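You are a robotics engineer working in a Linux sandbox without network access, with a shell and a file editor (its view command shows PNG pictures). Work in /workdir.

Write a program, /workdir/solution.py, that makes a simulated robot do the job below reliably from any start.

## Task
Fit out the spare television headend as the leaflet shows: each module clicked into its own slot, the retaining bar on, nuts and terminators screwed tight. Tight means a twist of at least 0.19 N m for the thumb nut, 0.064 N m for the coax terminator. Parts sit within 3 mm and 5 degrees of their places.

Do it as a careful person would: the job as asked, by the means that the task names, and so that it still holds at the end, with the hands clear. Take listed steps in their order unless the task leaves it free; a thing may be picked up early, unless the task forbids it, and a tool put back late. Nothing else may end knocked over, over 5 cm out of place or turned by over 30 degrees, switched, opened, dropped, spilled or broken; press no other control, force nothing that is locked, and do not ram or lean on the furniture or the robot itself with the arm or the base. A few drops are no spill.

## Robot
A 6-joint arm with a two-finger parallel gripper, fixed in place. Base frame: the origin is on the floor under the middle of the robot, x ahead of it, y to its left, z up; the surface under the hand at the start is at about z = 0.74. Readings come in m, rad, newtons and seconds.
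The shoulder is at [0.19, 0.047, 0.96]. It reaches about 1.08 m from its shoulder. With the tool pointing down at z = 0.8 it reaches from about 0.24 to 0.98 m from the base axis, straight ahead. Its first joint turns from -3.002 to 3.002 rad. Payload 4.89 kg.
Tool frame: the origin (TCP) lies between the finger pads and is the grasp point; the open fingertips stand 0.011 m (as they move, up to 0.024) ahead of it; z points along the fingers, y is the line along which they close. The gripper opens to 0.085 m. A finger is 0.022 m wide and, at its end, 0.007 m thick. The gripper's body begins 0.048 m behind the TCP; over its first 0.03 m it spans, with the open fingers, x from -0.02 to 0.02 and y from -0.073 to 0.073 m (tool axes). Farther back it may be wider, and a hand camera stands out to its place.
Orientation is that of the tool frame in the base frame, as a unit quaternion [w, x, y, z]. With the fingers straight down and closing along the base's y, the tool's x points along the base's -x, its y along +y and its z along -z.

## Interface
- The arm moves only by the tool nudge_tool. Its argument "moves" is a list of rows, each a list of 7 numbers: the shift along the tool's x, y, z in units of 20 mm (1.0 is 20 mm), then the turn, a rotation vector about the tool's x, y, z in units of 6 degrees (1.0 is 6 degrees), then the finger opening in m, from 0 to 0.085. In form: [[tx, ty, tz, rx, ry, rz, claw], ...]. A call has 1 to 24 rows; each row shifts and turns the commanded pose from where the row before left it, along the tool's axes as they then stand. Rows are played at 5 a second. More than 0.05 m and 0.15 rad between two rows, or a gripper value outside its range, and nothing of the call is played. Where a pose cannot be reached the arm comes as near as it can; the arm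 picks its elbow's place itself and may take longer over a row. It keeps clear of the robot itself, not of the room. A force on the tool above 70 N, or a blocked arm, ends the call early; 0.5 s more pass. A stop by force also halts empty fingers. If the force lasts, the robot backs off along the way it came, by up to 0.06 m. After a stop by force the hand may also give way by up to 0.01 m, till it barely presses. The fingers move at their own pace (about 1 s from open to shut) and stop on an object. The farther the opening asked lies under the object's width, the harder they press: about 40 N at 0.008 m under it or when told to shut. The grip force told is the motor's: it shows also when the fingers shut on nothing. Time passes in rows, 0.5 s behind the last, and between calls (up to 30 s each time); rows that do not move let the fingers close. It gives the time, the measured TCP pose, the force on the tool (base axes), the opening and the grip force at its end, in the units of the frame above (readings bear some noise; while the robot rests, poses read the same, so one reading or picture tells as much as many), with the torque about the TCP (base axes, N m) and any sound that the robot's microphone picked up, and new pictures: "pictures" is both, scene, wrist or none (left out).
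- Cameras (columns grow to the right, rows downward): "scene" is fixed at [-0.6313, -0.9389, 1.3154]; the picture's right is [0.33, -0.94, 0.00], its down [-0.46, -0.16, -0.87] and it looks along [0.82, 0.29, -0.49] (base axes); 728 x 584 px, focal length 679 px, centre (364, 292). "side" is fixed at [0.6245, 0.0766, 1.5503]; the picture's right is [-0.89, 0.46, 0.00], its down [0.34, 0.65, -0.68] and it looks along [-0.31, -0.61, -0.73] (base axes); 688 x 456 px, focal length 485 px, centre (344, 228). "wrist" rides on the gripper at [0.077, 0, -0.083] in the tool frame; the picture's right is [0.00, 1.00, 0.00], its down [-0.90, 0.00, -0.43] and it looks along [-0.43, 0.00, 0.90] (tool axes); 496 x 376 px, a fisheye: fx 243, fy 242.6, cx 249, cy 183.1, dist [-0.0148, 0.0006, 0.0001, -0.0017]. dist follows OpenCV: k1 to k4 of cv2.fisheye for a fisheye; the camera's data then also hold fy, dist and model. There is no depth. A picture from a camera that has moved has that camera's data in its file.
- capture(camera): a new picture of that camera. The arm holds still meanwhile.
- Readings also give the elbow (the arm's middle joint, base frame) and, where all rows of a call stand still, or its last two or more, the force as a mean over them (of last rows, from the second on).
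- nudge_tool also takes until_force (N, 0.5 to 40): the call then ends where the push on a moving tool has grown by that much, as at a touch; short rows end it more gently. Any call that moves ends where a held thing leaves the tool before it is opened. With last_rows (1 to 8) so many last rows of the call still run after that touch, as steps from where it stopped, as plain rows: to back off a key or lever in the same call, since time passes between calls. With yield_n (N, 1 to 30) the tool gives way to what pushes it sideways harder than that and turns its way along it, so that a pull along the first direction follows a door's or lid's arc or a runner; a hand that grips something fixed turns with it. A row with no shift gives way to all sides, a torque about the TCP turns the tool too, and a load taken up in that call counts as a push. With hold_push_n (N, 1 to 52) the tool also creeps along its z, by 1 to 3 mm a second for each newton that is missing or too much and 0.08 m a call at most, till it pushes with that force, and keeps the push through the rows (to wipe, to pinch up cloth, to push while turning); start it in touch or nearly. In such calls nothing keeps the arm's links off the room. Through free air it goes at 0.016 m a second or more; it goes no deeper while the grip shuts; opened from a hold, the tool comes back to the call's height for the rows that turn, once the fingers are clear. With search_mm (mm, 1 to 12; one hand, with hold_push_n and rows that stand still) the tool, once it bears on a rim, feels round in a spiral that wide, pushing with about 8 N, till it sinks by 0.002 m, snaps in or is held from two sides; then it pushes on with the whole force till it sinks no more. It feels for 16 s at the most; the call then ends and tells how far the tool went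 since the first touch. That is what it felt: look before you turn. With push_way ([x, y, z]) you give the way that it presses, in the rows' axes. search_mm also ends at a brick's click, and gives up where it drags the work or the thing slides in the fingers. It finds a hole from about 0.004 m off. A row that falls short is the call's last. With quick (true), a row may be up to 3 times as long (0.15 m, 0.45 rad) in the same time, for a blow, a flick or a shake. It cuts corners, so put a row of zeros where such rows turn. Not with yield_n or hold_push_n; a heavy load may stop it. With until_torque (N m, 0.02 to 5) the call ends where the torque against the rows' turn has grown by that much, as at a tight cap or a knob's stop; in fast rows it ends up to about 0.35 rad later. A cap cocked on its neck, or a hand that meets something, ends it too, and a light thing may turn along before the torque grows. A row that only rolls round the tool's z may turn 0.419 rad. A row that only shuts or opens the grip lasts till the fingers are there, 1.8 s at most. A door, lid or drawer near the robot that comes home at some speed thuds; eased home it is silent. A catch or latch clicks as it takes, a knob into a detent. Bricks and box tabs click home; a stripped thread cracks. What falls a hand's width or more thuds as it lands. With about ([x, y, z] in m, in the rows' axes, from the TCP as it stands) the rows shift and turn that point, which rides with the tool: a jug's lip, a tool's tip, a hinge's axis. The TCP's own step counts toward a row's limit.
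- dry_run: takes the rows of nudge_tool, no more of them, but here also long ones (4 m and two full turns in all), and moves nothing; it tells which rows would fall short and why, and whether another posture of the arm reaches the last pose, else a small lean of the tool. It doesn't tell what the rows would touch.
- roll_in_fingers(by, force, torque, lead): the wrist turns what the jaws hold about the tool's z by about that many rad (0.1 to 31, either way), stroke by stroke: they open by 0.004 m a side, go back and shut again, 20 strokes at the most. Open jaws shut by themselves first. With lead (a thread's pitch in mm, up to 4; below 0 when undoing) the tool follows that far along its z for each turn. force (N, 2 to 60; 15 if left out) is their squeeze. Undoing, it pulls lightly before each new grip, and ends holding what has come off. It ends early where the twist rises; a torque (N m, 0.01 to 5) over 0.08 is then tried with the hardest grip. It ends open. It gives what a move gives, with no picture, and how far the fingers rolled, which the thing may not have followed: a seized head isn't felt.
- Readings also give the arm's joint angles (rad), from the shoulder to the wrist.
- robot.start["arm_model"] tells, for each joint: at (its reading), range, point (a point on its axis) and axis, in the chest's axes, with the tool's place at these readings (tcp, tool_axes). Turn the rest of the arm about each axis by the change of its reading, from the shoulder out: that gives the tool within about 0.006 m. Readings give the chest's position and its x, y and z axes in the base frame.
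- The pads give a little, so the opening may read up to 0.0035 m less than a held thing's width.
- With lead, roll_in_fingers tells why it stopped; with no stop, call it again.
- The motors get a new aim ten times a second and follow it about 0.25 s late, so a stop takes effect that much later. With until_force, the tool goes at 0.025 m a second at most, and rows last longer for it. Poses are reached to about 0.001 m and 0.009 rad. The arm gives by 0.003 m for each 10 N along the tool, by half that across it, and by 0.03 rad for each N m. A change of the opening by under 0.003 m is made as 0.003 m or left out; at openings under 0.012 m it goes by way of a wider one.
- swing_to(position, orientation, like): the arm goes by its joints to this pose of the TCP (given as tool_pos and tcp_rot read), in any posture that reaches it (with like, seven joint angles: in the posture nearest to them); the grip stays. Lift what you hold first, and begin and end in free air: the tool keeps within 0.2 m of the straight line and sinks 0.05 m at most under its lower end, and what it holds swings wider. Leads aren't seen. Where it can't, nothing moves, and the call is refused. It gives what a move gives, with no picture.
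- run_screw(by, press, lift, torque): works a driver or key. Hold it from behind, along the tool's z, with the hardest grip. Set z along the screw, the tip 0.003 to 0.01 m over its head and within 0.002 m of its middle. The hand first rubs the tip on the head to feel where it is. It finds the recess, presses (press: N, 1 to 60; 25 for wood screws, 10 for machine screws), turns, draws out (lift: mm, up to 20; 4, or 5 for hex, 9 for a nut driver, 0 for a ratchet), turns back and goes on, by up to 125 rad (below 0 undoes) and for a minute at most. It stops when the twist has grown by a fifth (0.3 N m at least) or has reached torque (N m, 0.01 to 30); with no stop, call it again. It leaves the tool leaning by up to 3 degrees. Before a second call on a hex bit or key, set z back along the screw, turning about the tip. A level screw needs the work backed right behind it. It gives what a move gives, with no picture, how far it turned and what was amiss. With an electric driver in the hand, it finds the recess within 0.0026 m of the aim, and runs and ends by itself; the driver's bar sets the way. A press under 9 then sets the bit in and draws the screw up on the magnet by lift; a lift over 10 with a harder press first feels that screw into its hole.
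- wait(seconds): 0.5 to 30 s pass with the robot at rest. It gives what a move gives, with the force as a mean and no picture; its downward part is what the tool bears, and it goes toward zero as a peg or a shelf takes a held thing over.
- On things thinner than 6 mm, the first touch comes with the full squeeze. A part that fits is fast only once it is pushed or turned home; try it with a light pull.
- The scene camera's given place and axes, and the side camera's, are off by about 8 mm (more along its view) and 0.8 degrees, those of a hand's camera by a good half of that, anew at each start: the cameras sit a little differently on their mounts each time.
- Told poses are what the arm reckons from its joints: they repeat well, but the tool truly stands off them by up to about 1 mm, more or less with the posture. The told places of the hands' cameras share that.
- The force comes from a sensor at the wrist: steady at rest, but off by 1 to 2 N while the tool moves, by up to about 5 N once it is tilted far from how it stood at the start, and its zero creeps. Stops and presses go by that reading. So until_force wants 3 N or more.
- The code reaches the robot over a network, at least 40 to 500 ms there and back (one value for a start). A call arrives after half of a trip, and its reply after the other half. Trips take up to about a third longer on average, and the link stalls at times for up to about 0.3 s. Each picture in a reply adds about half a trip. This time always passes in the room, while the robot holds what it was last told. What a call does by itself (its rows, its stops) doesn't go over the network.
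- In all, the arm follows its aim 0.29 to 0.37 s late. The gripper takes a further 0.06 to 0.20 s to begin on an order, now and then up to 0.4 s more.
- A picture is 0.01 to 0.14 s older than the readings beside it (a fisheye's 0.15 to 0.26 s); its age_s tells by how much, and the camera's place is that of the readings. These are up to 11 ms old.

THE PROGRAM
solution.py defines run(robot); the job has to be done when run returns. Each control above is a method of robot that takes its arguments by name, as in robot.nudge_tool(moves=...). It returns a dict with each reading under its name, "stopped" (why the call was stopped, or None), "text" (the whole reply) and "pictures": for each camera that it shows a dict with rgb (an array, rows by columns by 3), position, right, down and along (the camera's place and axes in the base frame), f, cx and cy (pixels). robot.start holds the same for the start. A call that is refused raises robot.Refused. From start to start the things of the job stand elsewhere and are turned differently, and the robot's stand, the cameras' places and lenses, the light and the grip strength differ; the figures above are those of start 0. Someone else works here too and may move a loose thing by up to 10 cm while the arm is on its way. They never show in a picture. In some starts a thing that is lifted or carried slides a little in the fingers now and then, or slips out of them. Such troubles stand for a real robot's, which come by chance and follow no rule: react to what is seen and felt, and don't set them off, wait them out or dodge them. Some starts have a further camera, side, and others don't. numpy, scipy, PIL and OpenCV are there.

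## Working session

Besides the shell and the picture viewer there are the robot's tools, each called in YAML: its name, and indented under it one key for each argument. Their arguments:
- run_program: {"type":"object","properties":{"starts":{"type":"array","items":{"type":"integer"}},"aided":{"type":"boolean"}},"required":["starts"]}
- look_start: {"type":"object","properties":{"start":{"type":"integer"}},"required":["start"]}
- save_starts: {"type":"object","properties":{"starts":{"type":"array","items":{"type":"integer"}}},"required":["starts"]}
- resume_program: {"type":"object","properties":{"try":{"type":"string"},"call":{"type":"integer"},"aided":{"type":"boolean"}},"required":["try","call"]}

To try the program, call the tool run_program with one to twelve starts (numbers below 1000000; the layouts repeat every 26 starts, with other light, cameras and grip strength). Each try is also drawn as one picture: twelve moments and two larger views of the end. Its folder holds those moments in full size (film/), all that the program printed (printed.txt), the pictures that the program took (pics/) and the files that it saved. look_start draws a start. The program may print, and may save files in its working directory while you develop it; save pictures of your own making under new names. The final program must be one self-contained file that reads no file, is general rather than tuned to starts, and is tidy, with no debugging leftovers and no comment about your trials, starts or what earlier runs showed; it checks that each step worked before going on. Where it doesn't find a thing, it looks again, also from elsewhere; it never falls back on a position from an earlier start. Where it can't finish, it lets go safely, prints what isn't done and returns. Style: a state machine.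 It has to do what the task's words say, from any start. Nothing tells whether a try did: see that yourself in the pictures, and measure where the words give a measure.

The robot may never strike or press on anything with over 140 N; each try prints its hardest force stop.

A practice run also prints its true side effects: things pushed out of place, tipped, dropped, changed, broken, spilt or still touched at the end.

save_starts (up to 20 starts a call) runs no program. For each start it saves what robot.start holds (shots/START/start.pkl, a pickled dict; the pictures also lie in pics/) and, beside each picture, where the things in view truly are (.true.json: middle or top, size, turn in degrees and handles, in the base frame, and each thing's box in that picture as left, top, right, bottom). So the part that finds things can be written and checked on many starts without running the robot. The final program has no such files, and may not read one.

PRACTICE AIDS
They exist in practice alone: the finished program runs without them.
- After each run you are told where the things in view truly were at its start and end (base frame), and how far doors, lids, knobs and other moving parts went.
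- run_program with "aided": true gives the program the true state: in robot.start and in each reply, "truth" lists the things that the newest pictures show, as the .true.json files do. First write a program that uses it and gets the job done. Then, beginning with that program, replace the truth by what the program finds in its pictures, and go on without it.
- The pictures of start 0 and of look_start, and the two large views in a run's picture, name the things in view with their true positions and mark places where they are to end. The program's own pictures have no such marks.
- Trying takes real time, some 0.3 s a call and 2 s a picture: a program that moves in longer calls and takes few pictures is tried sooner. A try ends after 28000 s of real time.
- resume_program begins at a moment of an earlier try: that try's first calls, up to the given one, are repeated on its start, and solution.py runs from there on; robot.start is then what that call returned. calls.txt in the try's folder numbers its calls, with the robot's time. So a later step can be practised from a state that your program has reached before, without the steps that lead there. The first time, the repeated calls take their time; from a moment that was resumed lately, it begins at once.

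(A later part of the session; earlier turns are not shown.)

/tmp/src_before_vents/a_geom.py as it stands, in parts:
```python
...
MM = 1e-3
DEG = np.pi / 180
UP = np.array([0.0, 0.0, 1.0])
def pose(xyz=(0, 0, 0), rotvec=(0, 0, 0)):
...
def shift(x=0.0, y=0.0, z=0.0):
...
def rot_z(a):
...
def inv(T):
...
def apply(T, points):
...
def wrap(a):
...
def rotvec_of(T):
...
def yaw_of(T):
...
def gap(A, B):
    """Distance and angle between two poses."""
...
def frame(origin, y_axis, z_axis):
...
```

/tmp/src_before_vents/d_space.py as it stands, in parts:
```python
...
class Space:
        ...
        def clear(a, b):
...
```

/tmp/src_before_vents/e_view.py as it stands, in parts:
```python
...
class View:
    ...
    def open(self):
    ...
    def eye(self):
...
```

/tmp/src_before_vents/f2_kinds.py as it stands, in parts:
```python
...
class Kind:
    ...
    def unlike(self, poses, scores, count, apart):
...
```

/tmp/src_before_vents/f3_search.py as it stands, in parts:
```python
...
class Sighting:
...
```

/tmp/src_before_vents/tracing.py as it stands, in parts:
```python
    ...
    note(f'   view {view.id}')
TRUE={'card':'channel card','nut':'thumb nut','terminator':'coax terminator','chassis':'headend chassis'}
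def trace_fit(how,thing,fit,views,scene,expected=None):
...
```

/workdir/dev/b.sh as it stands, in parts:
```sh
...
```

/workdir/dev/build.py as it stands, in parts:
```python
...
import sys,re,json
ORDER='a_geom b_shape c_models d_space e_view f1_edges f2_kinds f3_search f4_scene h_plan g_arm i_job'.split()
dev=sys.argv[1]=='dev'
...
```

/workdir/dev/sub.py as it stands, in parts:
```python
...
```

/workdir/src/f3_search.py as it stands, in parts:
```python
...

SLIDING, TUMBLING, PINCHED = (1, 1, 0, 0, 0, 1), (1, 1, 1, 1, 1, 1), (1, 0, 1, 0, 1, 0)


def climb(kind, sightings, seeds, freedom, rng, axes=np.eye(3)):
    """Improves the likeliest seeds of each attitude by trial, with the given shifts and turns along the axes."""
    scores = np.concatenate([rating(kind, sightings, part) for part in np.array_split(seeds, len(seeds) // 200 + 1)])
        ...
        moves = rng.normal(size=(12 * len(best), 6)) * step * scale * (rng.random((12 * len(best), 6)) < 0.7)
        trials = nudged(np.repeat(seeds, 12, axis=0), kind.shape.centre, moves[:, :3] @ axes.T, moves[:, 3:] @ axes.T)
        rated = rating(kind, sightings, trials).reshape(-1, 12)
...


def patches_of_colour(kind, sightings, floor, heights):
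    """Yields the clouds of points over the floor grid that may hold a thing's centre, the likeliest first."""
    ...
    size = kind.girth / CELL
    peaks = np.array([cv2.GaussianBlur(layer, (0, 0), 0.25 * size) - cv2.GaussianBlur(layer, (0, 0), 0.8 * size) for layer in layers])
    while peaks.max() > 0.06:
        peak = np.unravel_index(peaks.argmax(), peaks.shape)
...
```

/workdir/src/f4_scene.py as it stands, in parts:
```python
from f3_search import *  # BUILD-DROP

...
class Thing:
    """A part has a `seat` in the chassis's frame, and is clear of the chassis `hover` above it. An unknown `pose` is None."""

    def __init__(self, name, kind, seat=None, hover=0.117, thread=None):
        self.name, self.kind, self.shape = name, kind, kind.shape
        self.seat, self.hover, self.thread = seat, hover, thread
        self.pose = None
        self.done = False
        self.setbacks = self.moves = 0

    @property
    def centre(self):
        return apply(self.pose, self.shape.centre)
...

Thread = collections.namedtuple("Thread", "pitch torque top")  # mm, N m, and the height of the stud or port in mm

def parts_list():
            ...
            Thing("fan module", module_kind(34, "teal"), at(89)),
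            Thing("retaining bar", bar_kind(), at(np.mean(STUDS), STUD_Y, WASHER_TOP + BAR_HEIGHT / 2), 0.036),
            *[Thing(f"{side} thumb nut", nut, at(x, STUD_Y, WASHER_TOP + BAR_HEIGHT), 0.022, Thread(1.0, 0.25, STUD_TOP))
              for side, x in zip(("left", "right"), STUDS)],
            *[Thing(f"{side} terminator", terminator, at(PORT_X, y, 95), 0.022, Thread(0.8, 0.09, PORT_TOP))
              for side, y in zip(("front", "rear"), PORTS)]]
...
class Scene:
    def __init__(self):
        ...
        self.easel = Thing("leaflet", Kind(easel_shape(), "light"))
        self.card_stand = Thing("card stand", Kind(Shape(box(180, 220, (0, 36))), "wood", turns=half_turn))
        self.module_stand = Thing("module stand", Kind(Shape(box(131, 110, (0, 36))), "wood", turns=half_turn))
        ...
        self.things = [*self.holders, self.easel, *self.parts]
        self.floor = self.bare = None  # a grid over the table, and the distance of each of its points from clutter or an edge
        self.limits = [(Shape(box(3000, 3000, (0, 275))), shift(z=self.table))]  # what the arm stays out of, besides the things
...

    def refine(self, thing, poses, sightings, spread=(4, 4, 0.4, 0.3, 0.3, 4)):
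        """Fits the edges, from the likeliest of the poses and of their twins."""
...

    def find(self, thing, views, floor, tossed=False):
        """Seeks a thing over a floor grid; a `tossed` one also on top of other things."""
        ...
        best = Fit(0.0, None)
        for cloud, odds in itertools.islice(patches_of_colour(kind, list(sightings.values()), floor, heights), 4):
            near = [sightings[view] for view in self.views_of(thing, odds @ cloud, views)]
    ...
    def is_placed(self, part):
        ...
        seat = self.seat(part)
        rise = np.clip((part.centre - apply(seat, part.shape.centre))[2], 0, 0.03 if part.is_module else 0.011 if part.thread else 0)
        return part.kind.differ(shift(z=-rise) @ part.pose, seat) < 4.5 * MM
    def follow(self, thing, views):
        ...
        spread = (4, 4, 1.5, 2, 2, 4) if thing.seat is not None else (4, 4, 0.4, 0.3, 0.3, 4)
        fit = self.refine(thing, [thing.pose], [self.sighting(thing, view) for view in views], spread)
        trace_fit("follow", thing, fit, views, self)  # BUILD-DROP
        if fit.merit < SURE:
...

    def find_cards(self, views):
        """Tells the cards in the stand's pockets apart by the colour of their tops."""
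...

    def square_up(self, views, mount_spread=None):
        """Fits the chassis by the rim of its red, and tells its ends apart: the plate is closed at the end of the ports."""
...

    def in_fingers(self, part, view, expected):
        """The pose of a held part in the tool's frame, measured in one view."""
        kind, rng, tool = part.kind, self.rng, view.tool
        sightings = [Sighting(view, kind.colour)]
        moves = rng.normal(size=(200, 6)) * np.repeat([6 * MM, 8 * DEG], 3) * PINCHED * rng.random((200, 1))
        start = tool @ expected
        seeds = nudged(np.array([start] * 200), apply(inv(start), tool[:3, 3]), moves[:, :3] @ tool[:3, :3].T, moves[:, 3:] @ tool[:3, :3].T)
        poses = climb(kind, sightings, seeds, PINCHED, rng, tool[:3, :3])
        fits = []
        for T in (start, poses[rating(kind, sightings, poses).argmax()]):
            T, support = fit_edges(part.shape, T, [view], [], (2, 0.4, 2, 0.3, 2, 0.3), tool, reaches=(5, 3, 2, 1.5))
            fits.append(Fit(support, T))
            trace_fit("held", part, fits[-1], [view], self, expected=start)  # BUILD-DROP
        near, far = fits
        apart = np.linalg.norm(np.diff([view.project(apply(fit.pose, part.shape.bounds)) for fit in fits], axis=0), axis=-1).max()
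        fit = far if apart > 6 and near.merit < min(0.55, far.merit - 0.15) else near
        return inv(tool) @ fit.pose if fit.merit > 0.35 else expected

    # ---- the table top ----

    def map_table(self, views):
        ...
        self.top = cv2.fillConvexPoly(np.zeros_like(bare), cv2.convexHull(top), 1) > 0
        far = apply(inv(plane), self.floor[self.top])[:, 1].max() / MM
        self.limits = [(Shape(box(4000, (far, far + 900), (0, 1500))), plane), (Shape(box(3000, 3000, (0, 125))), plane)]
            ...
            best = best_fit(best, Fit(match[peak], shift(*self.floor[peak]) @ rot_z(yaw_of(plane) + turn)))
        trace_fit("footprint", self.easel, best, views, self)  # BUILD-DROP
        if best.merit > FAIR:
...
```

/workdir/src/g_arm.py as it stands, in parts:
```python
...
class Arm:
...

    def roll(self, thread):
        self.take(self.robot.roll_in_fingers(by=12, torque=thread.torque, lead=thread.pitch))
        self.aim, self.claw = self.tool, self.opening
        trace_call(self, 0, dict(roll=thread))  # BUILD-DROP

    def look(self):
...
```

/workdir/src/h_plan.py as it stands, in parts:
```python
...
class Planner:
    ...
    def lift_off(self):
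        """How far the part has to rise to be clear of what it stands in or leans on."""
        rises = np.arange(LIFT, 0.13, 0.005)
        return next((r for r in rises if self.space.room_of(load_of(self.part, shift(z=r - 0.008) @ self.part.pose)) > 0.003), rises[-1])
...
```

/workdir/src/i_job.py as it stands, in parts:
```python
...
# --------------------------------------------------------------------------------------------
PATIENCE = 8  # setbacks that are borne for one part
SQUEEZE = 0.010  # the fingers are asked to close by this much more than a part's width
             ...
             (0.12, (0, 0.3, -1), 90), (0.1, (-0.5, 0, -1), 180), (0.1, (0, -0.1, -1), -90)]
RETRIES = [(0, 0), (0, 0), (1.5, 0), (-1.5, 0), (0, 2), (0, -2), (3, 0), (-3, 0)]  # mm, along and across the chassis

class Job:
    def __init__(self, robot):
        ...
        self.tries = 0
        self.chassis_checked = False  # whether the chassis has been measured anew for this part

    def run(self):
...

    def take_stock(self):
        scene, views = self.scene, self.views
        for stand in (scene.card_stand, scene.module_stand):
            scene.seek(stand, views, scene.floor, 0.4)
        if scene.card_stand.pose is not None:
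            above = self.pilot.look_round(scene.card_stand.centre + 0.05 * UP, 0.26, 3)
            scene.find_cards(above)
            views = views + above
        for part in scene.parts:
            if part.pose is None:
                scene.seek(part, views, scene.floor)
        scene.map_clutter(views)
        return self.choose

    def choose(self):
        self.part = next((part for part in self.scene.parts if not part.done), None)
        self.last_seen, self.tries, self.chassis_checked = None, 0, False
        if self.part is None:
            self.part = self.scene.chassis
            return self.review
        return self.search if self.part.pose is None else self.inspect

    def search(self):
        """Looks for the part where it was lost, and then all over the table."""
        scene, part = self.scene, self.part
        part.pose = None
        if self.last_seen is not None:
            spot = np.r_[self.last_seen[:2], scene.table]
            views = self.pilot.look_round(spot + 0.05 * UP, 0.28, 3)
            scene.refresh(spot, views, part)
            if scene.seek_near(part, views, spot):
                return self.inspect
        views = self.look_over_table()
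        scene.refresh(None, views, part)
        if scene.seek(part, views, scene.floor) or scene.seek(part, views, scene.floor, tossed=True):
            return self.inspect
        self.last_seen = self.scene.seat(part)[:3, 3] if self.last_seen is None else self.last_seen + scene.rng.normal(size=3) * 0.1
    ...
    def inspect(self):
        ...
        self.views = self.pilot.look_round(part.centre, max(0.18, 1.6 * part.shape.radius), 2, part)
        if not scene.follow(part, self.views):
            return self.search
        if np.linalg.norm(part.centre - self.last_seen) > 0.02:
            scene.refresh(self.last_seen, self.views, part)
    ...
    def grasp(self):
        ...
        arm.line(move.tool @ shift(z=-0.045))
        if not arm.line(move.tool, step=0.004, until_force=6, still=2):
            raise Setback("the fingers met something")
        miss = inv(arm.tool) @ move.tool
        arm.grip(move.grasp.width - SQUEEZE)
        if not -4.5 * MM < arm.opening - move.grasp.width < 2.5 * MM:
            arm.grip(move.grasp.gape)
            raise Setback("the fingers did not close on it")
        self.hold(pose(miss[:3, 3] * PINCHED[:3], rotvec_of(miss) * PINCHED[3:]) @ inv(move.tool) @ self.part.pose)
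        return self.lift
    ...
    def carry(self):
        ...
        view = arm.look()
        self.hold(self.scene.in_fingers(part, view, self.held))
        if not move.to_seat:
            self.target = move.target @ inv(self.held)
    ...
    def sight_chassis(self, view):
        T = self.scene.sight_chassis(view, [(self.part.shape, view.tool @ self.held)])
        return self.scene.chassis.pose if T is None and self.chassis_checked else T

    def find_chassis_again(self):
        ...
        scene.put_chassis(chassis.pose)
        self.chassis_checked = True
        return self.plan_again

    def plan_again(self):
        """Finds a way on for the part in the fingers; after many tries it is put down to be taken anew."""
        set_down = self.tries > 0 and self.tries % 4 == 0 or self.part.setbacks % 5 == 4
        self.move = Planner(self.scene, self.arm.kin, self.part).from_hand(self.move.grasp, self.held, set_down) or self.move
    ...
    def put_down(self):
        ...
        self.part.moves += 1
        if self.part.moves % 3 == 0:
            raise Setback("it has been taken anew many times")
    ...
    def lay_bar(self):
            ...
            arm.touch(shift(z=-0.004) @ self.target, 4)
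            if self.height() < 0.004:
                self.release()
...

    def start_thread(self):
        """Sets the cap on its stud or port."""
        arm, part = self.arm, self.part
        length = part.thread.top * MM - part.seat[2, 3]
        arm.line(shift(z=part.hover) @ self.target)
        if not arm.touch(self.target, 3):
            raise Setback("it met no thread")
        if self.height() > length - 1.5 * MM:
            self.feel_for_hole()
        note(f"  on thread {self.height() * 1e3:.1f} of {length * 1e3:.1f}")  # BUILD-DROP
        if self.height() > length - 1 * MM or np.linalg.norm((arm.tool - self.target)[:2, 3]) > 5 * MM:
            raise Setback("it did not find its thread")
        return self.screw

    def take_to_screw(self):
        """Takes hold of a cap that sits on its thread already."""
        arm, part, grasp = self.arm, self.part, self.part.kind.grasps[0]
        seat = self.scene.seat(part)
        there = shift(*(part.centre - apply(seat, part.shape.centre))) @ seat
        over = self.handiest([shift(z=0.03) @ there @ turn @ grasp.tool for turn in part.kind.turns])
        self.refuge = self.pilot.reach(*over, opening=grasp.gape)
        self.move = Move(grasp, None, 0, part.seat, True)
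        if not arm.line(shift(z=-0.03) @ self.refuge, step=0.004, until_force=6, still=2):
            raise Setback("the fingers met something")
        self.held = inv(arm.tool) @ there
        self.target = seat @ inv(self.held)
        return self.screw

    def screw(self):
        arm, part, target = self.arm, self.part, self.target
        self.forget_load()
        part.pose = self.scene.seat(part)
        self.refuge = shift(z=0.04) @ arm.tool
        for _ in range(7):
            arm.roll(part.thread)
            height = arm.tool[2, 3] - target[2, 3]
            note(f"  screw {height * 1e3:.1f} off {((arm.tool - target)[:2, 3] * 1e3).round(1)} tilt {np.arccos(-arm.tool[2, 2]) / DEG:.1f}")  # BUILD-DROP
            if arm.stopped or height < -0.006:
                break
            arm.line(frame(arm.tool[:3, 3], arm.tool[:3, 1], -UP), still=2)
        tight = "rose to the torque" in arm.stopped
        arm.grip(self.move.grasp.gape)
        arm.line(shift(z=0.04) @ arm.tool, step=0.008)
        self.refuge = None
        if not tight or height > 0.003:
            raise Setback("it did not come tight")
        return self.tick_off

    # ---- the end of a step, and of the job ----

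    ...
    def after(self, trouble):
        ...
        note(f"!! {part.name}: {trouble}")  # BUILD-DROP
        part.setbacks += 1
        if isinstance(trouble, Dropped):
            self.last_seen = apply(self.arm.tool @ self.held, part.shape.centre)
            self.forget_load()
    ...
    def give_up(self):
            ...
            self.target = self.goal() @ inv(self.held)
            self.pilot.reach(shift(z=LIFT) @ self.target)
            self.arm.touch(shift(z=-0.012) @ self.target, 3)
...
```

```bash
cd /workdir/dev && cat > t_held5.py <<'E'
import pickle,numpy as np,sys,itertools
np.set_printoptions(suppress=True,precision=1)
R=sorted(pickle.load(open('/tmp/cands0.pkl','rb'))+pickle.load(open('/tmp/cands1.pkl','rb')),key=lambda r:r[0])
for i,n,o in R:
    if 'bar' in n and not 157<i<166: x=o[0]; print(i,f"sup{x['sup']:.2f} ang{x['ang']:.1f} sl{x['sl'][::2]} err{x['err']} dt{x['dt']:.1f}")
for near in (.15,.25,.35,.5):
    f=lambda x,k:x['sup']*(x['n']+1)**.25*np.exp(-.02*np.linalg.norm(x['sl'])-.001*abs(x['ang'])+near*(k==0))
    print(near,[(i,round(o[0]['sup'],2)) for i,n,o in R if ('nut' in n or 'term' in n) and max(range(len(o)),key=lambda k:f(o[k],k))>0 and np.linalg.norm(o[max(range(len(o)),key=lambda k:f(o[k],k))]['err'])>3])
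E
python t_held5.py | sed 's/np.float64//g'; cd ..; W=200 dev/b.sh 015_start34 '> inspect retaining' 44
```

```text
12 sup0.92 ang-0.4 sl[-0.8 -0.6] err[-1.   0.5  1.5] dt0.7
13 sup0.94 ang-0.5 sl[0.1 1.2] err[-0.3 -0.2  1.8] dt-1.5
14 sup0.93 ang0.5 sl[0.6 1.4] err[-1.  -0.3  1.9] dt-1.5
31 sup0.95 ang-0.2 sl[ 0.5 -0.9] err[-0.6  0.9  1.8] dt0.2
51 sup0.99 ang-1.7 sl[0.5 2.1] err[ 1.6 -0.3  3.6] dt-0.3
67 sup0.91 ang-0.1 sl[-1.1 -0.7] err[ 8.7 -0.4  2.5] dt0.5
68 sup0.90 ang-1.3 sl[-0.4  1.6] err[5.5 0.1 3.3] dt0.2
69 sup0.95 ang-1.1 sl[0.6 1.3] err[ 1.3 -0.   2.6] dt-2.9
70 sup0.95 ang-1.0 sl[0.1 2.5] err[ 1.7 -0.9  3.6] dt-3.0
117 sup0.95 ang-1.2 sl[2.6 2.6] err[1.1 1.4 3.2] dt0.1
135 sup0.97 ang-0.2 sl[-0.2 -0.5] err[ 1.3 -0.3  1.5] dt0.3
154 sup0.98 ang-0.5 sl[-0.5 -0.3] err[1.7 0.  1.5] dt0.5
155 sup0.96 ang-1.1 sl[0.8 2. ] err[ 0.8 -0.5  2.4] dt0.2
156 sup0.98 ang-1.4 sl[0.9 3.1] err[1.4 0.3 2.9] dt0.2
157 sup0.98 ang-0.7 sl[0.8 3.1] err[ 1.7 -0.5  3. ] dt-0.4
166 sup0.99 ang-0.7 sl[1.1 3.5] err[ 1.8 -0.6  3.1] dt0.9
190 sup1.00 ang-0.1 sl[-0.  -0.2] err[-0.   0.4  0.9] dt0.1
191 sup0.98 ang-0.7 sl[-0.2  2.3] err[1.2 0.4 1.4] dt0.4
192 sup0.99 ang-1.1 sl[-0.3  2.2] err[ 1.9 -0.   1.9] dt-0.1
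193 sup0.99 ang-1.1 sl[-0.4  2.8] err[ 1.7 -0.1  1.9] dt0.0
194 sup0.98 ang-1.1 sl[-0.3  2.8] err[2.2 0.1 1.9] dt-0.3
195 sup0.97 ang-1.1 sl[-0.3  2.5] err[ 2.4 -0.3  2.3] dt0.1
0.15 [(120, np.float32(0.24)), (141, np.float32(0.67)), (143, np.float32(0.65)), (198, np.float32(0.67)), (199, np.float32(0.27)), (200, np.float32(0.59))]
0.25 [(120, np.float32(0.24)), (143, np.float32(0.65)), (198, np.float32(0.67)), (199, np.float32(0.27))]
0.35 [(120, np.float32(0.24)), (199, np.float32(0.27))]
0.5 [(120, np.float32(0.24)), (199, np.float32(0.27))]
> inspect retaining bar t690
  follow retaining bar 0.88 at[42,-263,6] tilt1 moved 1.7 TRUE[0.2,-1.4,-0.1]
  level retaining bar 1.00 at[42,-263,7] tilt0 moved 0.0 TRUE[0.5,-1.6,-0.8]
  plan cost 0.67 stops 0 grasp 10 w15 lift 0.025
  confirm retaining bar 0.96 at[42,-263,7] tilt0 moved 0.6 TRUE[0.2,-1.5,-1.1]
  level retaining bar 1.00 at[42,-263,7] tilt0 moved 0.0 TRUE[0.4,-1.5,-0.8]
   c223 p[395.1,255.9,768.1] d[-0.5,0.3,-0.4] F[0.2,-0.8,1.3] o0.034 {uf6}  
   c225 p[394.9,255.5,793.2] d[-0.7,-0.1,-0.3] F[0.5,0.1,-1.9] o0.0152 {uf15}  
  held retaining bar 0.98 at[-26,-44,139] tilt1 slid[-0.4,0.4,-0.3][-0.1,-0.5,0.3] TRUE[-0.0,-1.7,-1.5]
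  held retaining bar 0.88 at[-31,-44,140] tilt2 slid[-5.6,0.4,-0.1][-0.1,-1.6,0.2] TRUE[-0.0,-7.3,-2.3]
  sight chassis 1.00 at[0,0,59] tilt0 moved 0.4 TRUE[0.4,-1.0,-1.0]
> lay_bar retaining bar t721
   c228 p[626.3,321.4,876.3] d[0.3,-0.0,-0.6] F[0.9,-0.6,-0.5] o0.0148 {uf4}  
   c229 p[625.7,321.7,863.9] d[-0.3,0.3,4.7] F[0.2,-0.9,1.3] o0.0148 {uf4} STOP 
> inspect retaining bar t733
  follow retaining bar 0.87 at[-26,-44,105] tilt1 moved 4.0 TRUE[0.9,-1.5,-2.5]
  polish retaining bar 1.00 at[-27,-44,105] tilt1 moved 0.0 TRUE[0.9,-1.6,-3.0]
  plan cost 0.41 stops 0 grasp 10 w15 lift 0.025
  confirm retaining bar 0.86 at[-26,-44,105] tilt1 moved 0.7 TRUE[0.8,-1.4,-3.0]
  polish retaining bar 1.00 at[-26,-44,105] tilt1 moved 0.0 TRUE[0.9,-1.5,-3.2]
   c238 p[625.1,322.5,867.6] d[-0.1,-0.2,0.0] F[-0.2,-0.2,1.6] o0.0344 {uf6}  
   c240 p[625.2,322.3,892.4] d[0.0,-0.4,-0.2] F[1.0,-0.2,-1.3] o0.0148 {uf15}  
  held retaining bar 0.96 at[-25,-44,138] tilt1 slid[1.1,0.4,2.0][-0.1,-1.1,-0.0] TRUE[0.5,-0.8,-2.4]
  held retaining bar 0.92 at[-32,-44,137] tilt1 slid[-5.8,0.4,2.8][-0.1,-1.2,-0.0] TRUE[0.5,-7.7,-1.7]
  sight chassis 1.00 at[0,0,59] tilt0 moved 0.5 TRUE[0.3,-1.1,-1.0]
> lay_bar retaining bar t758
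   c243 p[625.8,322.4,879.7] d[-0.2,-0.2,0.0] F[-0.1,-1.1,-0.6] o0.0148 {uf4}  
   c244 p[626.4,321.8,867.9] d[0.4,-0.8,6.0] F[0.7,-0.3,0.8] o0.0148 {uf4} STOP 
> inspect retaining bar t769
  follow retaining bar 0.91 at[-26,-43,106] tilt1 moved 5.7 TRUE[0.9,-2.2,-3.7]
  polish retaining bar 1.00 at[-26,-43,106] tilt1 moved 0.0 TRUE[0.9,-2.4,-4.1]
  plan cost 0.42 stops 0 grasp 10 w15 lift 0.025
  confirm retaining bar 0.89 at[-26,-43,106] tilt1 moved 1.0 TRUE[1.0,-2.2,-4.1]
  polish retaining bar 1.00 at[-26,-43,107] tilt1 moved 0.0 TRUE[1.0,-2.1,-4.3]
   c253 p[626.1,322.4,868.4] d[0.2,-0.0,-0.4] F[0.5,-0.4,1.3] o0.034 {uf6}  
   c255 p[626.1,322.4,894.1] d[0.2,-0.0,0.3] F[0.2,0.0,-0.6] o0.0152 {uf15}  
  held retaining bar 0.98 at[-24,-44,137] tilt1 slid[1.2,0.3,3.1][-0.0,-1.4,0.3] TRUE[-0.2,-1.5,-2.8]
  held retaining bar 0.93 at[-36,-44,138] tilt2 slid[-10.0,0.3,3.5][-0.1,-2.6,0.3] TRUE[-0.2,-13.0,-3.4]
  sight chassis 1.00 at[0,0,59] tilt0 moved 0.6 TRUE[0.3,-1.0,-1.0]
> lay_bar retaining bar t794
   c258 p[626.3,321.5,890.2] d[0.3,0.1,9.8] F[0.1,-0.1,0.3] o0.0148 {uf4} STOP 
   c259 p[625.1,321.5,867.7] d[-1.2,0.0,-22.5] F[0.5,0.2,5.8] o0.0152 {'hold_push_n': 8, 'search_mm': 4}  {'went': [-0.001, -0.0004, -0.0008]}
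   c260 p[625.0,321.5,867.7] d[-0.1,0.0,5.8] F[3.5,2.5,0.0] o0.0152 {uf4} STOP 
> inspect retaining bar t824
```

```bash
cd /workdir/dev && python - <<'E'
from sub import *
sub('f3_search','''def patches_of_colour(kind, sightings, floor, heights):''','''def patches_of_colour(kind, sightings, floor, heights, allowed=True):''')
sub('f3_search','''for layer in layers])
    while''','''for layer in layers]) * allowed
    while''')
sub('f3_search','''SLIDING, TUMBLING, PINCHED = (1, 1, 0, 0, 0, 1), (1, 1, 1, 1, 1, 1), (1, 0, 1, 0, 1, 0)


def climb(kind, sightings, seeds, freedom, rng, axes=np.eye(3)):
    """Improves the likeliest seeds of each attitude by trial, with the given shifts and turns along the axes."""''','''SLIDING, TUMBLING = (1, 1, 0, 0, 0, 1), (1, 1, 1, 1, 1, 1)


def climb(kind, sightings, seeds, freedom, rng):
    """Improves the likeliest seeds of each attitude by trial, with the given shifts and turns."""''')
sub('f3_search','moves[:, :3] @ axes.T, moves[:, 3:] @ axes.T)','moves[:, :3], moves[:, 3:])')
sub('i_job','''self.hold(pose(miss[:3, 3] * PINCHED[:3], rotvec_of(miss) * PINCHED[3:]) @''','''self.hold(pose(miss[:3, 3] * (1, 0, 1), rotvec_of(miss) * (0, 1, 0)) @''')

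sub('f4_scene','''    """A part has a `seat` in the chassis's frame, and is clear of the chassis `hover` above it. An unknown `pose` is None."""

    def __init__(self, name, kind, seat=None, hover=0.117, thread=None):
        self.name, self.kind, self.shape = name, kind, kind.shape
        self.seat, self.hover, self.thread = seat, hover, thread
        self.pose = None
''','''    """A part has a `seat` in the chassis's frame; up to `proud` over that it is on its way in, and `hover` over it clear."""

    def __init__(self, name, kind, seat=None, proud=0.03, hover=0.117, thread=None):
        self.name, self.kind, self.shape = name, kind, kind.shape
        self.seat, self.proud, self.hover, self.thread = seat, proud, hover, thread
        self.is_module = seat is not None and len(kind.shape.grooves) > 0
        self.pose = None  # while it is unknown, or in the hand
''')
between('f4_scene','''    @property
    def is_module''','Thread = ','\n')
sub('f4_scene','BAR_HEIGHT / 2), 0.036)','BAR_HEIGHT / 2), 0.007, 0.036)')
sub('f4_scene','BAR_HEIGHT), 0.022,','BAR_HEIGHT), 0.011, 0.022,')
sub('f4_scene','95), 0.022,','95), 0.011, 0.022,')
sub('f4_scene','0, 0.03 if part.is_module else 0.011 if part.thread else 0)','0, part.proud)')
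sub('f4_scene','''        self.floor = self.bare = None''','''        self.rim = np.zeros((0, 3))  # the lines that bound the table top
        self.floor = self.bare = None''')
between('f4_scene','    def refine(','    def find(','''    def refine(self, thing, poses, sightings, spread=(4, 4, 0.4, 0.3, 0.3, 4), loyalty=0.0):
        """Fits the edges, from the likeliest of the poses and of their twins, which have to be better by `loyalty`."""
        kind, views, given = thing.kind, [s.view for s in sightings], len(poses)
        poses = np.array([*poses, *[kind.flipped(T, turn) for T in poses for turn in kind.twins if loyalty < 1]])
        handicap = loyalty * (np.arange(len(poses)) >= given)
        scores = rating(kind, sightings, poses) * (1 - 2 * handicap)
        fits = []
        for i in kind.unlike(poses, scores, 3, 0.1 * kind.girth):
            if scores[i] >= 0.8 * scores.max():
                T, support = fit_edges(thing.shape, poses[i], views, self.placed(thing), spread, reaches=(5, 3, 2, 1.5, 1.2))
                if thing.seat is not None and self.sunk(thing, T, *(self.holders if T[2, 2] > 0.9 else ())) > 4.5 * MM:
                    support /= 2
                fits.append(Fit(np.sqrt(support * likeness(kind, sightings, [T])[0]) - handicap[i], T))
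        return best_fit(*fits)

''')
sub('f4_scene','''        for cloud, odds in itertools.islice(patches_of_colour(kind, list(sightings.values()), floor, heights), 4):''',
'''        on_table = np.all(floor[..., :2] @ self.rim[:, :2].T + self.rim[:, 2] < 0.04 - kind.girth / 2, axis=-1)
        for cloud, odds in itertools.islice(patches_of_colour(kind, list(sightings.values()), floor, heights, on_table), 4):''')
sub('f4_scene','''for view in views], spread)
        trace_fit("follow"''','''for view in views], spread, 0.06 * thing.is_module)
        trace_fit("follow"''')
between('f4_scene','    def find_cards(','    def square_up(','''    def in_stand(self, part):
        return part.name.endswith("card") and not part.done and part.pose is not None and part.pose[2, 2] > 0.9 and not self.is_placed(part)

    def find_cards(self, views):
        """Tells the cards in the stand's pockets apart by the colour of their tops. They all face one way."""
        cards = [part for part in self.parts if part.name.endswith("card") and part.pose is None]
        pockets = [self.card_stand.pose @ shift(x * MM, y * MM, IN_POCKET * MM) for x, y in POCKETS]
        top = np.array([(0, y, FLANGE) for y in (-40, -30, -20, 37)] + [(0, y, HANDLE_TOP) for y in (-3, 0, 3)]) * MM
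        for card in cards:
            shares = glow([Sighting(view, card.kind.colour) for view in views], np.array([apply(T, top) for T in pockets])).mean(axis=1)
            card.pose = pockets[shares.argmax()] if shares.max() > 0.3 else None
        sightings = {card: [self.sighting(card, view) for view in views] for card in cards if card.pose is not None}
        ways = [[self.refine(card, [card.pose @ rot_z(turn)], sightings[card], loyalty=1) for card in sightings] for turn in (0, np.pi)]
        note("  ways", [[round(float(fit.merit), 2) for fit in fits] for fits in ways])  # BUILD-DROP
        for card, fit in zip(sightings, max(ways, key=lambda fits: sum(fit.merit for fit in fits))):
            trace_fit("pocket", card, fit, views, self)  # BUILD-DROP
            card.pose = fit.pose if fit.merit > 0.45 else None
        self.follow(self.card_stand, views)

''')
between('f4_scene','    def in_fingers(','    # ---- the table top','''    def in_fingers(self, part, view, expected):
        """The pose of a held part in the tool's frame, measured in one view; it may have slid and swung between the pads."""
        kind, pads = part.kind, view.tool @ shift(z=finger_reach(view.opening) - 0.01)
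        start = inv(pads) @ view.tool @ expected
        swings = [0] + [way * angle for angle in (3, 6, 9, 12, 16, 20, 25, 30, 35, 40, 46, 52, 60, 70) for way in (-1, 1)]
        slips = np.array(list(itertools.product(swings, (0, -3, 3, -6, 6, -9, 9), (0, -3, 3, 6, 9))))
        seeds = np.array([pads @ pose((x * MM, 0, z * MM), (0, swing * DEG, 0)) @ start for swing, x, z in slips])
        odds = 1 - 0.003 * np.abs(slips[:, 0]) - 0.008 * np.hypot(slips[:, 1], slips[:, 2])
        scores = odds * rating(kind, [Sighting(view, kind.colour)], seeds)
        fits = []
        for i in [0, *kind.unlike(seeds, scores, 10, 4 * MM)]:
            T, support = fit_edges(part.shape, seeds[i], [view], [], (2, 0.4, 2, 0.3, 2, 0.3), view.tool, reaches=(5, 3, 2, 1.5))
            slide, swing = gap(inv(pads) @ T @ inv(start), np.eye(4))
            odds = np.exp((0.4 if kind.round else 0.08) * (i == 0) - 20 * slide - 0.06 * swing)
            fits.append((support * odds * len(outline_in(view, part.shape, T, [])[0]) ** 0.25, Fit(support, T)))
        fit = max(fits, key=lambda pair: pair[0])[1]
        trace_fit("held", part, fit, [view], self, expected=view.tool @ expected)  # BUILD-DROP
        return inv(view.tool) @ fit.pose if fit.merit > 0.35 else expected

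''')
sub('f4_scene','''        far = apply(inv(plane)''','''        self.rim = ConvexHull(self.floor[self.top][:, :2]).equations
        far = apply(inv(plane)''')
E
cat > t_stand.py <<'E'
from rec import *
LOG.on=False
import tracing,f4_scene
for run in sys.argv[1:]:
    R=Run(run); f=R.fits('find','card stand')[0]; sc,t,vs=R.scene(f)
    for th in sc.things[1:]: th.pose=None
    f0=R.fits('footprint')[0]; sc.map_table([R.V[i] for i in f0['views']])
    tr={x['name']:x for v in R.V.values() if v.id<25 for x in v.truth or []}
    o=run[-2:]
    for st in (sc.module_stand,sc.card_stand):
        fit=sc.find(st,vs,sc.floor)
        if fit.merit>.4: st.pose=fit.pose
        e=np.linalg.norm(apply(fit.pose,st.shape.centre)-tr[st.name]['centre'])*1e3 if st.name in tr and fit.pose is not None else -1
        o+=f' {st.name} {fit.merit:.2f} err {e:.0f} at {(apply(inv(sc.chassis.pose),fit.pose[:3,3])[:2]*1e3).round() if fit.pose is not None else None}'
    print(o,flush=True)
    P=R.fits('pocket')
    if P and sc.card_stand.pose is not None:
        f4_scene.note=print; sc.find_cards([R.V[i] for i in P[0]['views']])
        cy=[x['yaw'] for x in tr.values() if x['name']=='channel card'][0]
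        print('   yaw err',[round(wrap(yaw_of(p.pose)-cy*DEG)/DEG) for p in sc.parts if p.pose is not None])
E
(OMP_NUM_THREADS=1 python t_stand.py 015_start{26,27,28,29,30} > o1 2>&1 & OMP_NUM_THREADS=1 python t_stand.py 015_start{31,32,33,34,35} > o2 2>&1; wait); cat o1 o2 | cut -c1-200
```

```text
26 module stand 0.86 err 2 at [297.  70.] card stand 0.59 err 1 at [-369.  -12.]
  ways [[0.83, 0.73, 0.84, 0.74, 0.77, 0.78], [0.72, 0.55, 0.76, 0.65, 0.64, 0.73]]
   yaw err [0, 0, 0, 0, 0, 0]
27 module stand 0.94 err 2 at [297.  70.] card stand 0.57 err 1 at [-359.  -58.]
  ways [[0.84, 0.76, 0.87, 0.75, 0.76, 0.84], [0.78, 0.59, 0.78, 0.69, 0.66, 0.75]]
   yaw err [0, 0, 0, 0, 0, 0]
28 module stand 0.95 err 1 at [297.  70.] card stand 0.51 err 1 at [-321.   51.]
29 module stand 0.94 err 2 at [297.  70.] card stand 0.59 err 2 at [-343.   87.]
  ways [[0.69, 0.65, 0.59, 0.61, 0.73, 0.67], [0.86, 0.72, 0.7, 0.71, 0.79, 0.82]]
   yaw err [0, 0, 0, 0, 0, 0]
30 module stand 0.93 err 2 at [297.  69.] card stand 0.53 err 1 at [-294.  -69.]
31 module stand 0.91 err 1 at [297.  69.] card stand 0.53 err 1 at [-371.    1.]
32 module stand 0.95 err 3 at [297.  70.] card stand 0.49 err 7 at [-344.   72.]
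33 module stand 0.95 err 1 at [297.  70.] card stand 0.56 err 1 at [-327.  -37.]
  ways [[0.83, 0.77, 0.83, 0.79, 0.78, 0.8], [0.7, 0.64, 0.78, 0.72, 0.63, 0.74]]
   yaw err [0, 0, 0, 0, 0, 0]
34 module stand 0.92 err 2 at [297.  70.] card stand 0.55 err 1 at [-309.  -78.]
  ways [[0.74, 0.62, 0.76, 0.7, 0.66, 0.74], [0.83, 0.76, 0.83, 0.79, 0.76, 0.82]]
   yaw err [0, 0, 0, 0, 0, 0]
35 module stand 0.91 err 0 at [298.  70.] card stand 0.60 err 2 at [-335.  111.]
  ways [[0.78, 0.75, 0.79, 0.77, 0.73, 0.77], [0.72, 0.66, 0.71, 0.68, 0.64, 0.74]]
   yaw err [0, 0, 0, 0, 0, 0]
```

```bash
cd /workdir && for s in 26 27 28 29 30 31 32 33 34 35; do awk -v s=$s '/^> insert/{buf=$0; on=1; next} on&&/^   c/{l=$0; sub(/.* p\[[^ ]* /,"",l); sub(/ r\[[^ ]*/,"",l); sub(/ o0.*/,"",l); last2=last; last=l} /^!!.*slot/{split(buf,b," "); print s,b[3],last2,"|",last} /^> /{on=0}' runs/015_start$s/notes.txt; done | grep -v -E "^(28 purple|30 yellow|31 yellow|32 yellow)" | cut -c1-150; W=150 dev/b.sh 015_start35 '> inspect blank' 34 | grep -v "^> \|follow\|level\|confirm"
```

```text
28 power d[-0.2,-0.8,-0.2] F[-0.8,-0.5,-3.7] | d[-1.0,-1.0,4.9] F[-2.6,-0.4,-3.5]
29 fan d[-0.3,0.4,-0.3] F[2.0,-0.4,-2.0] | d[-0.3,0.1,5.1] F[3.4,-0.9,-2.2]
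30 power d[-0.2,-0.2,-0.2] F[1.8,-1.7,-1.0] | d[-0.7,-0.9,10.6] F[1.3,-1.7,-0.7]
35 blank d[-0.1,-0.5,0.0] F[0.6,-5.8,2.7] | d[-0.1,-0.2,51.3] F[0.9,-3.4,2.6]
35 blank d[0.1,-1.2,0.4] F[-0.8,-4.4,2.3] | d[0.7,-0.4,52.3] F[-0.1,-4.5,4.1]
35 blank d[0.3,0.0,0.8] F[-0.0,-5.6,5.2] | d[1.0,0.2,60.2] F[0.8,-4.4,2.2]
35 blank d[0.1,0.2,-0.2] F[-0.3,-6.0,1.8] | d[0.3,-0.7,6.5] F[-0.2,-6.5,1.5]
35 blank d[0.8,-0.6,-0.0] F[-0.2,-5.5,1.4] | d[-0.5,-0.5,6.0] F[-0.6,-5.6,1.0]
  polish blank filler 1.00 at[-212,-211,20] tilt96 moved 0.0 TRUE[-0.2,-1.2,0.5]
  plan cost 1.23 stops 0 grasp 18 w36 lift 0.025
  polish blank filler 1.00 at[-212,-211,20] tilt95 moved 0.0 TRUE[-0.2,-1.0,0.4]
   c192 p[383.9,510.5,771.1] d[0.3,0.3,0.4] F[1.1,2.6,0.3] o0.0541 {uf6}  
   c194 p[383.6,510.4,795.3] d[0.0,0.2,-0.4] F[0.4,2.0,-0.4] o0.036 {uf15}  
  sight chassis 1.00 at[0,0,59] tilt0 moved 0.7 TRUE[0.1,-0.8,-1.0]
  held blank filler 0.52 at[51,-2,184] tilt0 slid[-2.0,-0.3,5.4][0.0,-0.3,0.0] TRUE[0.2,-3.3,-0.6]
  held blank filler 0.51 at[51,-2,183] tilt1 slid[-1.4,-0.4,5.5][-0.0,-0.9,0.1] TRUE[0.2,-3.6,-0.2]
  sight chassis 1.00 at[0,0,59] tilt0 moved 0.5 TRUE[0.1,-0.8,-1.0]
   c199 p[581.7,169.9,942.0] d[-0.4,-0.6,-0.2] F[0.2,-6.2,2.1] o0.036 {uf6}  
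   c200 p[582.0,170.0,922.2] d[-0.1,-0.5,0.0] F[0.6,-5.8,2.7] o0.036 {uf7}  
   c201 p[582.0,170.3,913.5] d[-0.1,-0.2,51.3] F[0.9,-3.4,2.6] o0.036 {uf20} STOP 
!! blank filler: it did not go into its slot
   c202 p[582.4,175.6,976.1] d[-0.4,-0.5,0.4] F[-0.3,-6.6,1.5] o0.036 {uf25}  
  sight chassis 1.00 at[0,0,59] tilt0 moved 0.6 TRUE[0.0,-0.8,-1.0]
  held blank filler 0.54 at[57,-2,186] tilt1 slid[-0.4,-0.3,-0.0][-0.2,0.0,0.3] TRUE[-0.4,-3.6,-0.9]
  held blank filler 0.51 at[57,-2,186] tilt2 slid[-2.5,-0.0,1.1][-0.1,1.8,0.2] TRUE[-0.3,-4.1,-1.3]
  sight chassis 1.00 at[0,0,59] tilt0 moved 0.6 TRUE[0.1,-0.8,-1.0]
   c206 p[582.0,170.0,942.0] d[0.2,-0.3,0.2] F[-0.1,-6.4,2.4] o0.036 {uf6}  
   c207 p[581.9,169.1,922.2] d[0.1,-1.2,0.4] F[-0.8,-4.4,2.3] o0.036 {uf7}  
   c208 p[582.5,169.9,914.1] d[0.7,-0.4,52.3] F[-0.1,-4.5,4.1] o0.036 {uf20} STOP 
!! blank filler: it did not go into its slot
   c209 p[582.0,169.6,977.1] d[-0.6,-0.9,-0.1] F[-0.2,-5.9,1.4] o0.036 {uf25}  
  sight chassis 1.00 at[0,0,59] tilt0 moved 0.5 TRUE[-0.1,-0.8,-1.0]
  held blank filler 0.52 at[57,-2,186] tilt1 slid[-1.5,-0.0,1.4][-0.1,1.0,0.0] TRUE[-0.1,-5.1,-0.3]
  held blank filler 0.52 at[56,-2,186] tilt2 slid[-2.2,0.0,1.9][-0.1,1.5,-0.0] TRUE[-0.1,-5.4,-0.4]
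  sight chassis 1.00 at[0,-1,59] tilt0 moved 0.5 TRUE[0.1,-0.8,-1.0]
   c213 p[581.9,166.7,941.5] d[0.2,-0.1,0.1] F[-0.0,-6.5,1.8] o0.036 {uf6}  
```

```bash
cd /workdir/dev && python - <<'E'
from sub import *
sub('i_job','PATIENCE = 8  #','PATIENCE = 12  #')
sub('i_job','''RETRIES = [(0, 0), (0, 0), (1.5, 0), (-1.5, 0), (0, 2), (0, -2), (3, 0), (-3, 0)]  # mm, along and across the chassis''',
'''RETRIES = [(0, 0), (0, 0), (1.5, 0), (0, 0), (-1.5, 0), (0, 2), (0, 0), (0, -2), (3, 0), (-3, 0)]  # mm, along and across the chassis''')
sub('i_job','''        self.chassis_checked = False  # whether the chassis has been measured anew for this part
''','''        self.rechecked = set()  # what has been measured anew since the last step or setback
        self.to_go = 0.0  # how far a cap has still to be screwed down
''')
between('i_job','    def take_stock(','    def search(','''    def take_stock(self):
        scene, views = self.scene, self.views
        scene.seek(scene.module_stand, views, scene.floor, 0.4)
        if scene.seek(scene.card_stand, views, scene.floor, 0.35):
            above = self.pilot.look_round(scene.card_stand.centre + 0.05 * UP, 0.26, 3)
            scene.find_cards(above)
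            views = views + above
        for part in scene.parts:
            if part.pose is None:
                scene.seek(part, views, scene.floor)
        scene.map_clutter(views)
        return self.choose

    def find_stand_again(self):
        """A card is not where it stood, so the stand may have been moved with all its cards."""
        scene, stand = self.scene, self.scene.card_stand
        self.rechecked.add(stand)
        views = self.pilot.look_round(self.last_seen if stand.pose is None else stand.centre + 0.05 * UP, 0.33, 3)
        before = {card: card.pose for card in scene.parts if scene.in_stand(card)}
        for card in before:
            card.pose = None
        if scene.seek(stand, views, grid(shift(*self.last_seen[:2], scene.table), 0.25, 0.25), 0.35):
            scene.find_cards(views)
        for card, T in before.items():
            card.pose = T if card.pose is None else card.pose
        return self.inspect

    def choose(self):
        self.part = next((part for part in self.scene.parts if not part.done), None)
        self.last_seen, self.tries, self.rechecked = None, 0, set()
        if self.part is None:
            self.part = self.scene.chassis
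            return self.review
        return self.search if self.part.pose is None else self.inspect

''')
sub('i_job','''        if not scene.follow(part, self.views):
            return self.search
        if np.linalg.norm(part.centre - self.last_seen) > 0.02:''','''        in_stand = scene.in_stand(part)
        found = scene.follow(part, self.views)
        moved = np.linalg.norm(part.centre - self.last_seen)
        if in_stand and (moved > 0.008 or not found) and scene.card_stand not in self.rechecked:
            return self.find_stand_again
        if not found:
            return self.search
        if moved > 0.02:''')
sub('i_job','''        if not arm.line(move.tool, step=0.004, until_force=6, still=2):
            raise Setback("the fingers met something")
        miss''','''        if not arm.line(move.tool, step=0.004, until_force=6, still=2):
            if self.scene.in_stand(self.part):  # its handle may be at the other end
                self.part.pose = self.part.pose @ rot_z(np.pi)
            raise Setback("the fingers met something")
        miss''')
sub('i_job','''        self.hold(self.scene.in_fingers(part, view, self.held))
        if not''','''        expected = self.held
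        self.hold(self.scene.in_fingers(part, view, expected))
        if gap(self.held, expected)[1] > 10 * DEG and not part.kind.round:
            raise Setback("it has swung in the fingers")
        if not''')
sub('i_job','if T is None and self.chassis_checked else T','if T is None and self.scene.chassis in self.rechecked else T')
sub('i_job','        self.chassis_checked = True\n','        self.rechecked.add(chassis)\n')
sub('i_job','self.tries > 0 and self.tries % 4 == 0 or self.part.setbacks % 5 == 4','self.tries > 0 and self.tries % 3 == 0 or self.part.setbacks % 5 == 4')
sub('i_job','''        if self.part.moves % 3 == 0:''','''        if self.part.moves % 4 == 0:''')
sub('i_job','            if self.height() < 0.004:','            if self.height() < 0.008:')
between('i_job','    def start_thread(','    def take_to_screw(','''    def start_thread(self):
        """Sets the cap on its stud or port."""
        arm, part = self.arm, self.part
        length = part.thread.top * MM - part.seat[2, 3]
        arm.line(shift(z=part.hover) @ self.target)
        if not arm.touch(self.target, 3):
            raise Setback("it met no thread")
        if self.height() > length - 1.5 * MM:
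            self.feel_for_hole()
        note(f"  on thread {self.height() * 1e3:.1f} of {length * 1e3:.1f}")  # BUILD-DROP
        if self.height() > length - 1 * MM or np.linalg.norm((arm.tool - self.target)[:2, 3]) > 5 * MM:
            raise Setback("it did not find its thread")
        return self.catch_thread

    def catch_thread(self):
        """Turns the cap under a light push, without letting go. Its thread has caught if a light pull does not lift it."""
        arm = self.arm
        note(f"  pull before {arm.touch(shift(z=0.004) @ arm.tool, 3)} {self.height() * 1e3:.1f}")  # BUILD-DROP
        arm.touch(self.target, 3)  # BUILD-DROP
        for turn in np.clip(-0.7 - arm.q[5], -1.5, 0), 3.2:
            axis = shift(*apply(arm.tool @ self.held, self.part.shape.centre))
            turns = np.linspace(0, turn, int(abs(turn) / 0.14) + 2)[1:]
            arm.play([axis @ rot_z(-angle) @ inv(axis) @ arm.tool for angle in turns], hold_push_n=6)
        self.to_go = self.height()
        if not arm.touch(shift(z=0.005) @ arm.tool, 3):
            raise Setback("its thread did not catch")
        note(f"  caught {self.to_go * 1e3:.1f} {self.height() * 1e3:.1f}")  # BUILD-DROP
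        arm.line(shift(z=self.to_go - self.height()) @ arm.tool)
        return self.screw

''')
sub('i_job','''        self.target = seat @ inv(self.held)
        return self.screw''','''        self.target = seat @ inv(self.held)
        self.to_go = self.height()
        return self.screw''')
between('i_job','    def screw(','    # ---- the end of a step','''    def screw(self):
        """Rolls the cap down its thread until the twist rises, which has to be near the thread's end."""
        arm, part = self.arm, self.part
        self.forget_load()
        part.pose = self.scene.seat(part)
        self.refuge = shift(z=0.04) @ arm.tool
        while self.to_go > -0.005:
            self.to_go -= arm.roll(part.thread) / (2 * np.pi) * part.thread.pitch * MM
            note(f"  screw {self.to_go * 1e3:.1f} hand {(arm.tool - self.target)[2, 3] * 1e3:.1f} off {((arm.tool - self.target)[:2, 3] * 1e3).round(1)} tilt {np.arccos(-arm.tool[2, 2]) / DEG:.1f}")  # BUILD-DROP
            if arm.stopped:
                break
            arm.line(frame((*arm.tool[:2, 3], self.target[2, 3] + max(self.to_go, 0)), arm.tool[:3, 1], -UP), still=2)
        tight = "rose to the torque" in arm.stopped
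        arm.grip(self.move.grasp.gape)
        arm.line(shift(z=0.04) @ arm.tool, step=0.008)
        self.refuge = None
        if not tight or self.to_go > 0.003:
            raise Setback("it did not come tight")
        return self.tick_off

''')
sub('g_arm','''    def roll(self, thread):
''','''    def roll(self, thread):
        """Screws on what lies between the fingers, and tells by what angle."""
''')
sub('g_arm','''        trace_call(self, 0, dict(roll=thread))  # BUILD-DROP
''','''        trace_call(self, 0, dict(roll=1))  # BUILD-DROP
        return max(self.reply["fingers rolled"], 0.1)
''')
sub('i_job','''        part.setbacks += 1
''','''        part.setbacks += 1
        self.rechecked = set()
''')
sub('i_job','''            self.pilot.reach(shift(z=LIFT) @ self.target)''','''            self.pilot.reach(shift(z=LIFT) @ self.target, until_force=15)''')
sub('h_plan','''        rises = np.arange(LIFT, 0.13, 0.005)''','''        rises = np.arange(2 * LIFT if self.part.is_module and self.part.pose[2, 2] > 0.9 else LIFT, 0.13, 0.005)''')
E
python - <<'E'
import json
json.dump({str(s):['bar','nut','terminator'] for s in range(36,62)},open('/workdir/dev/cfg.json','w'))
E
cd .. && python dev/build.py dev
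```

```text
2216 lines
```

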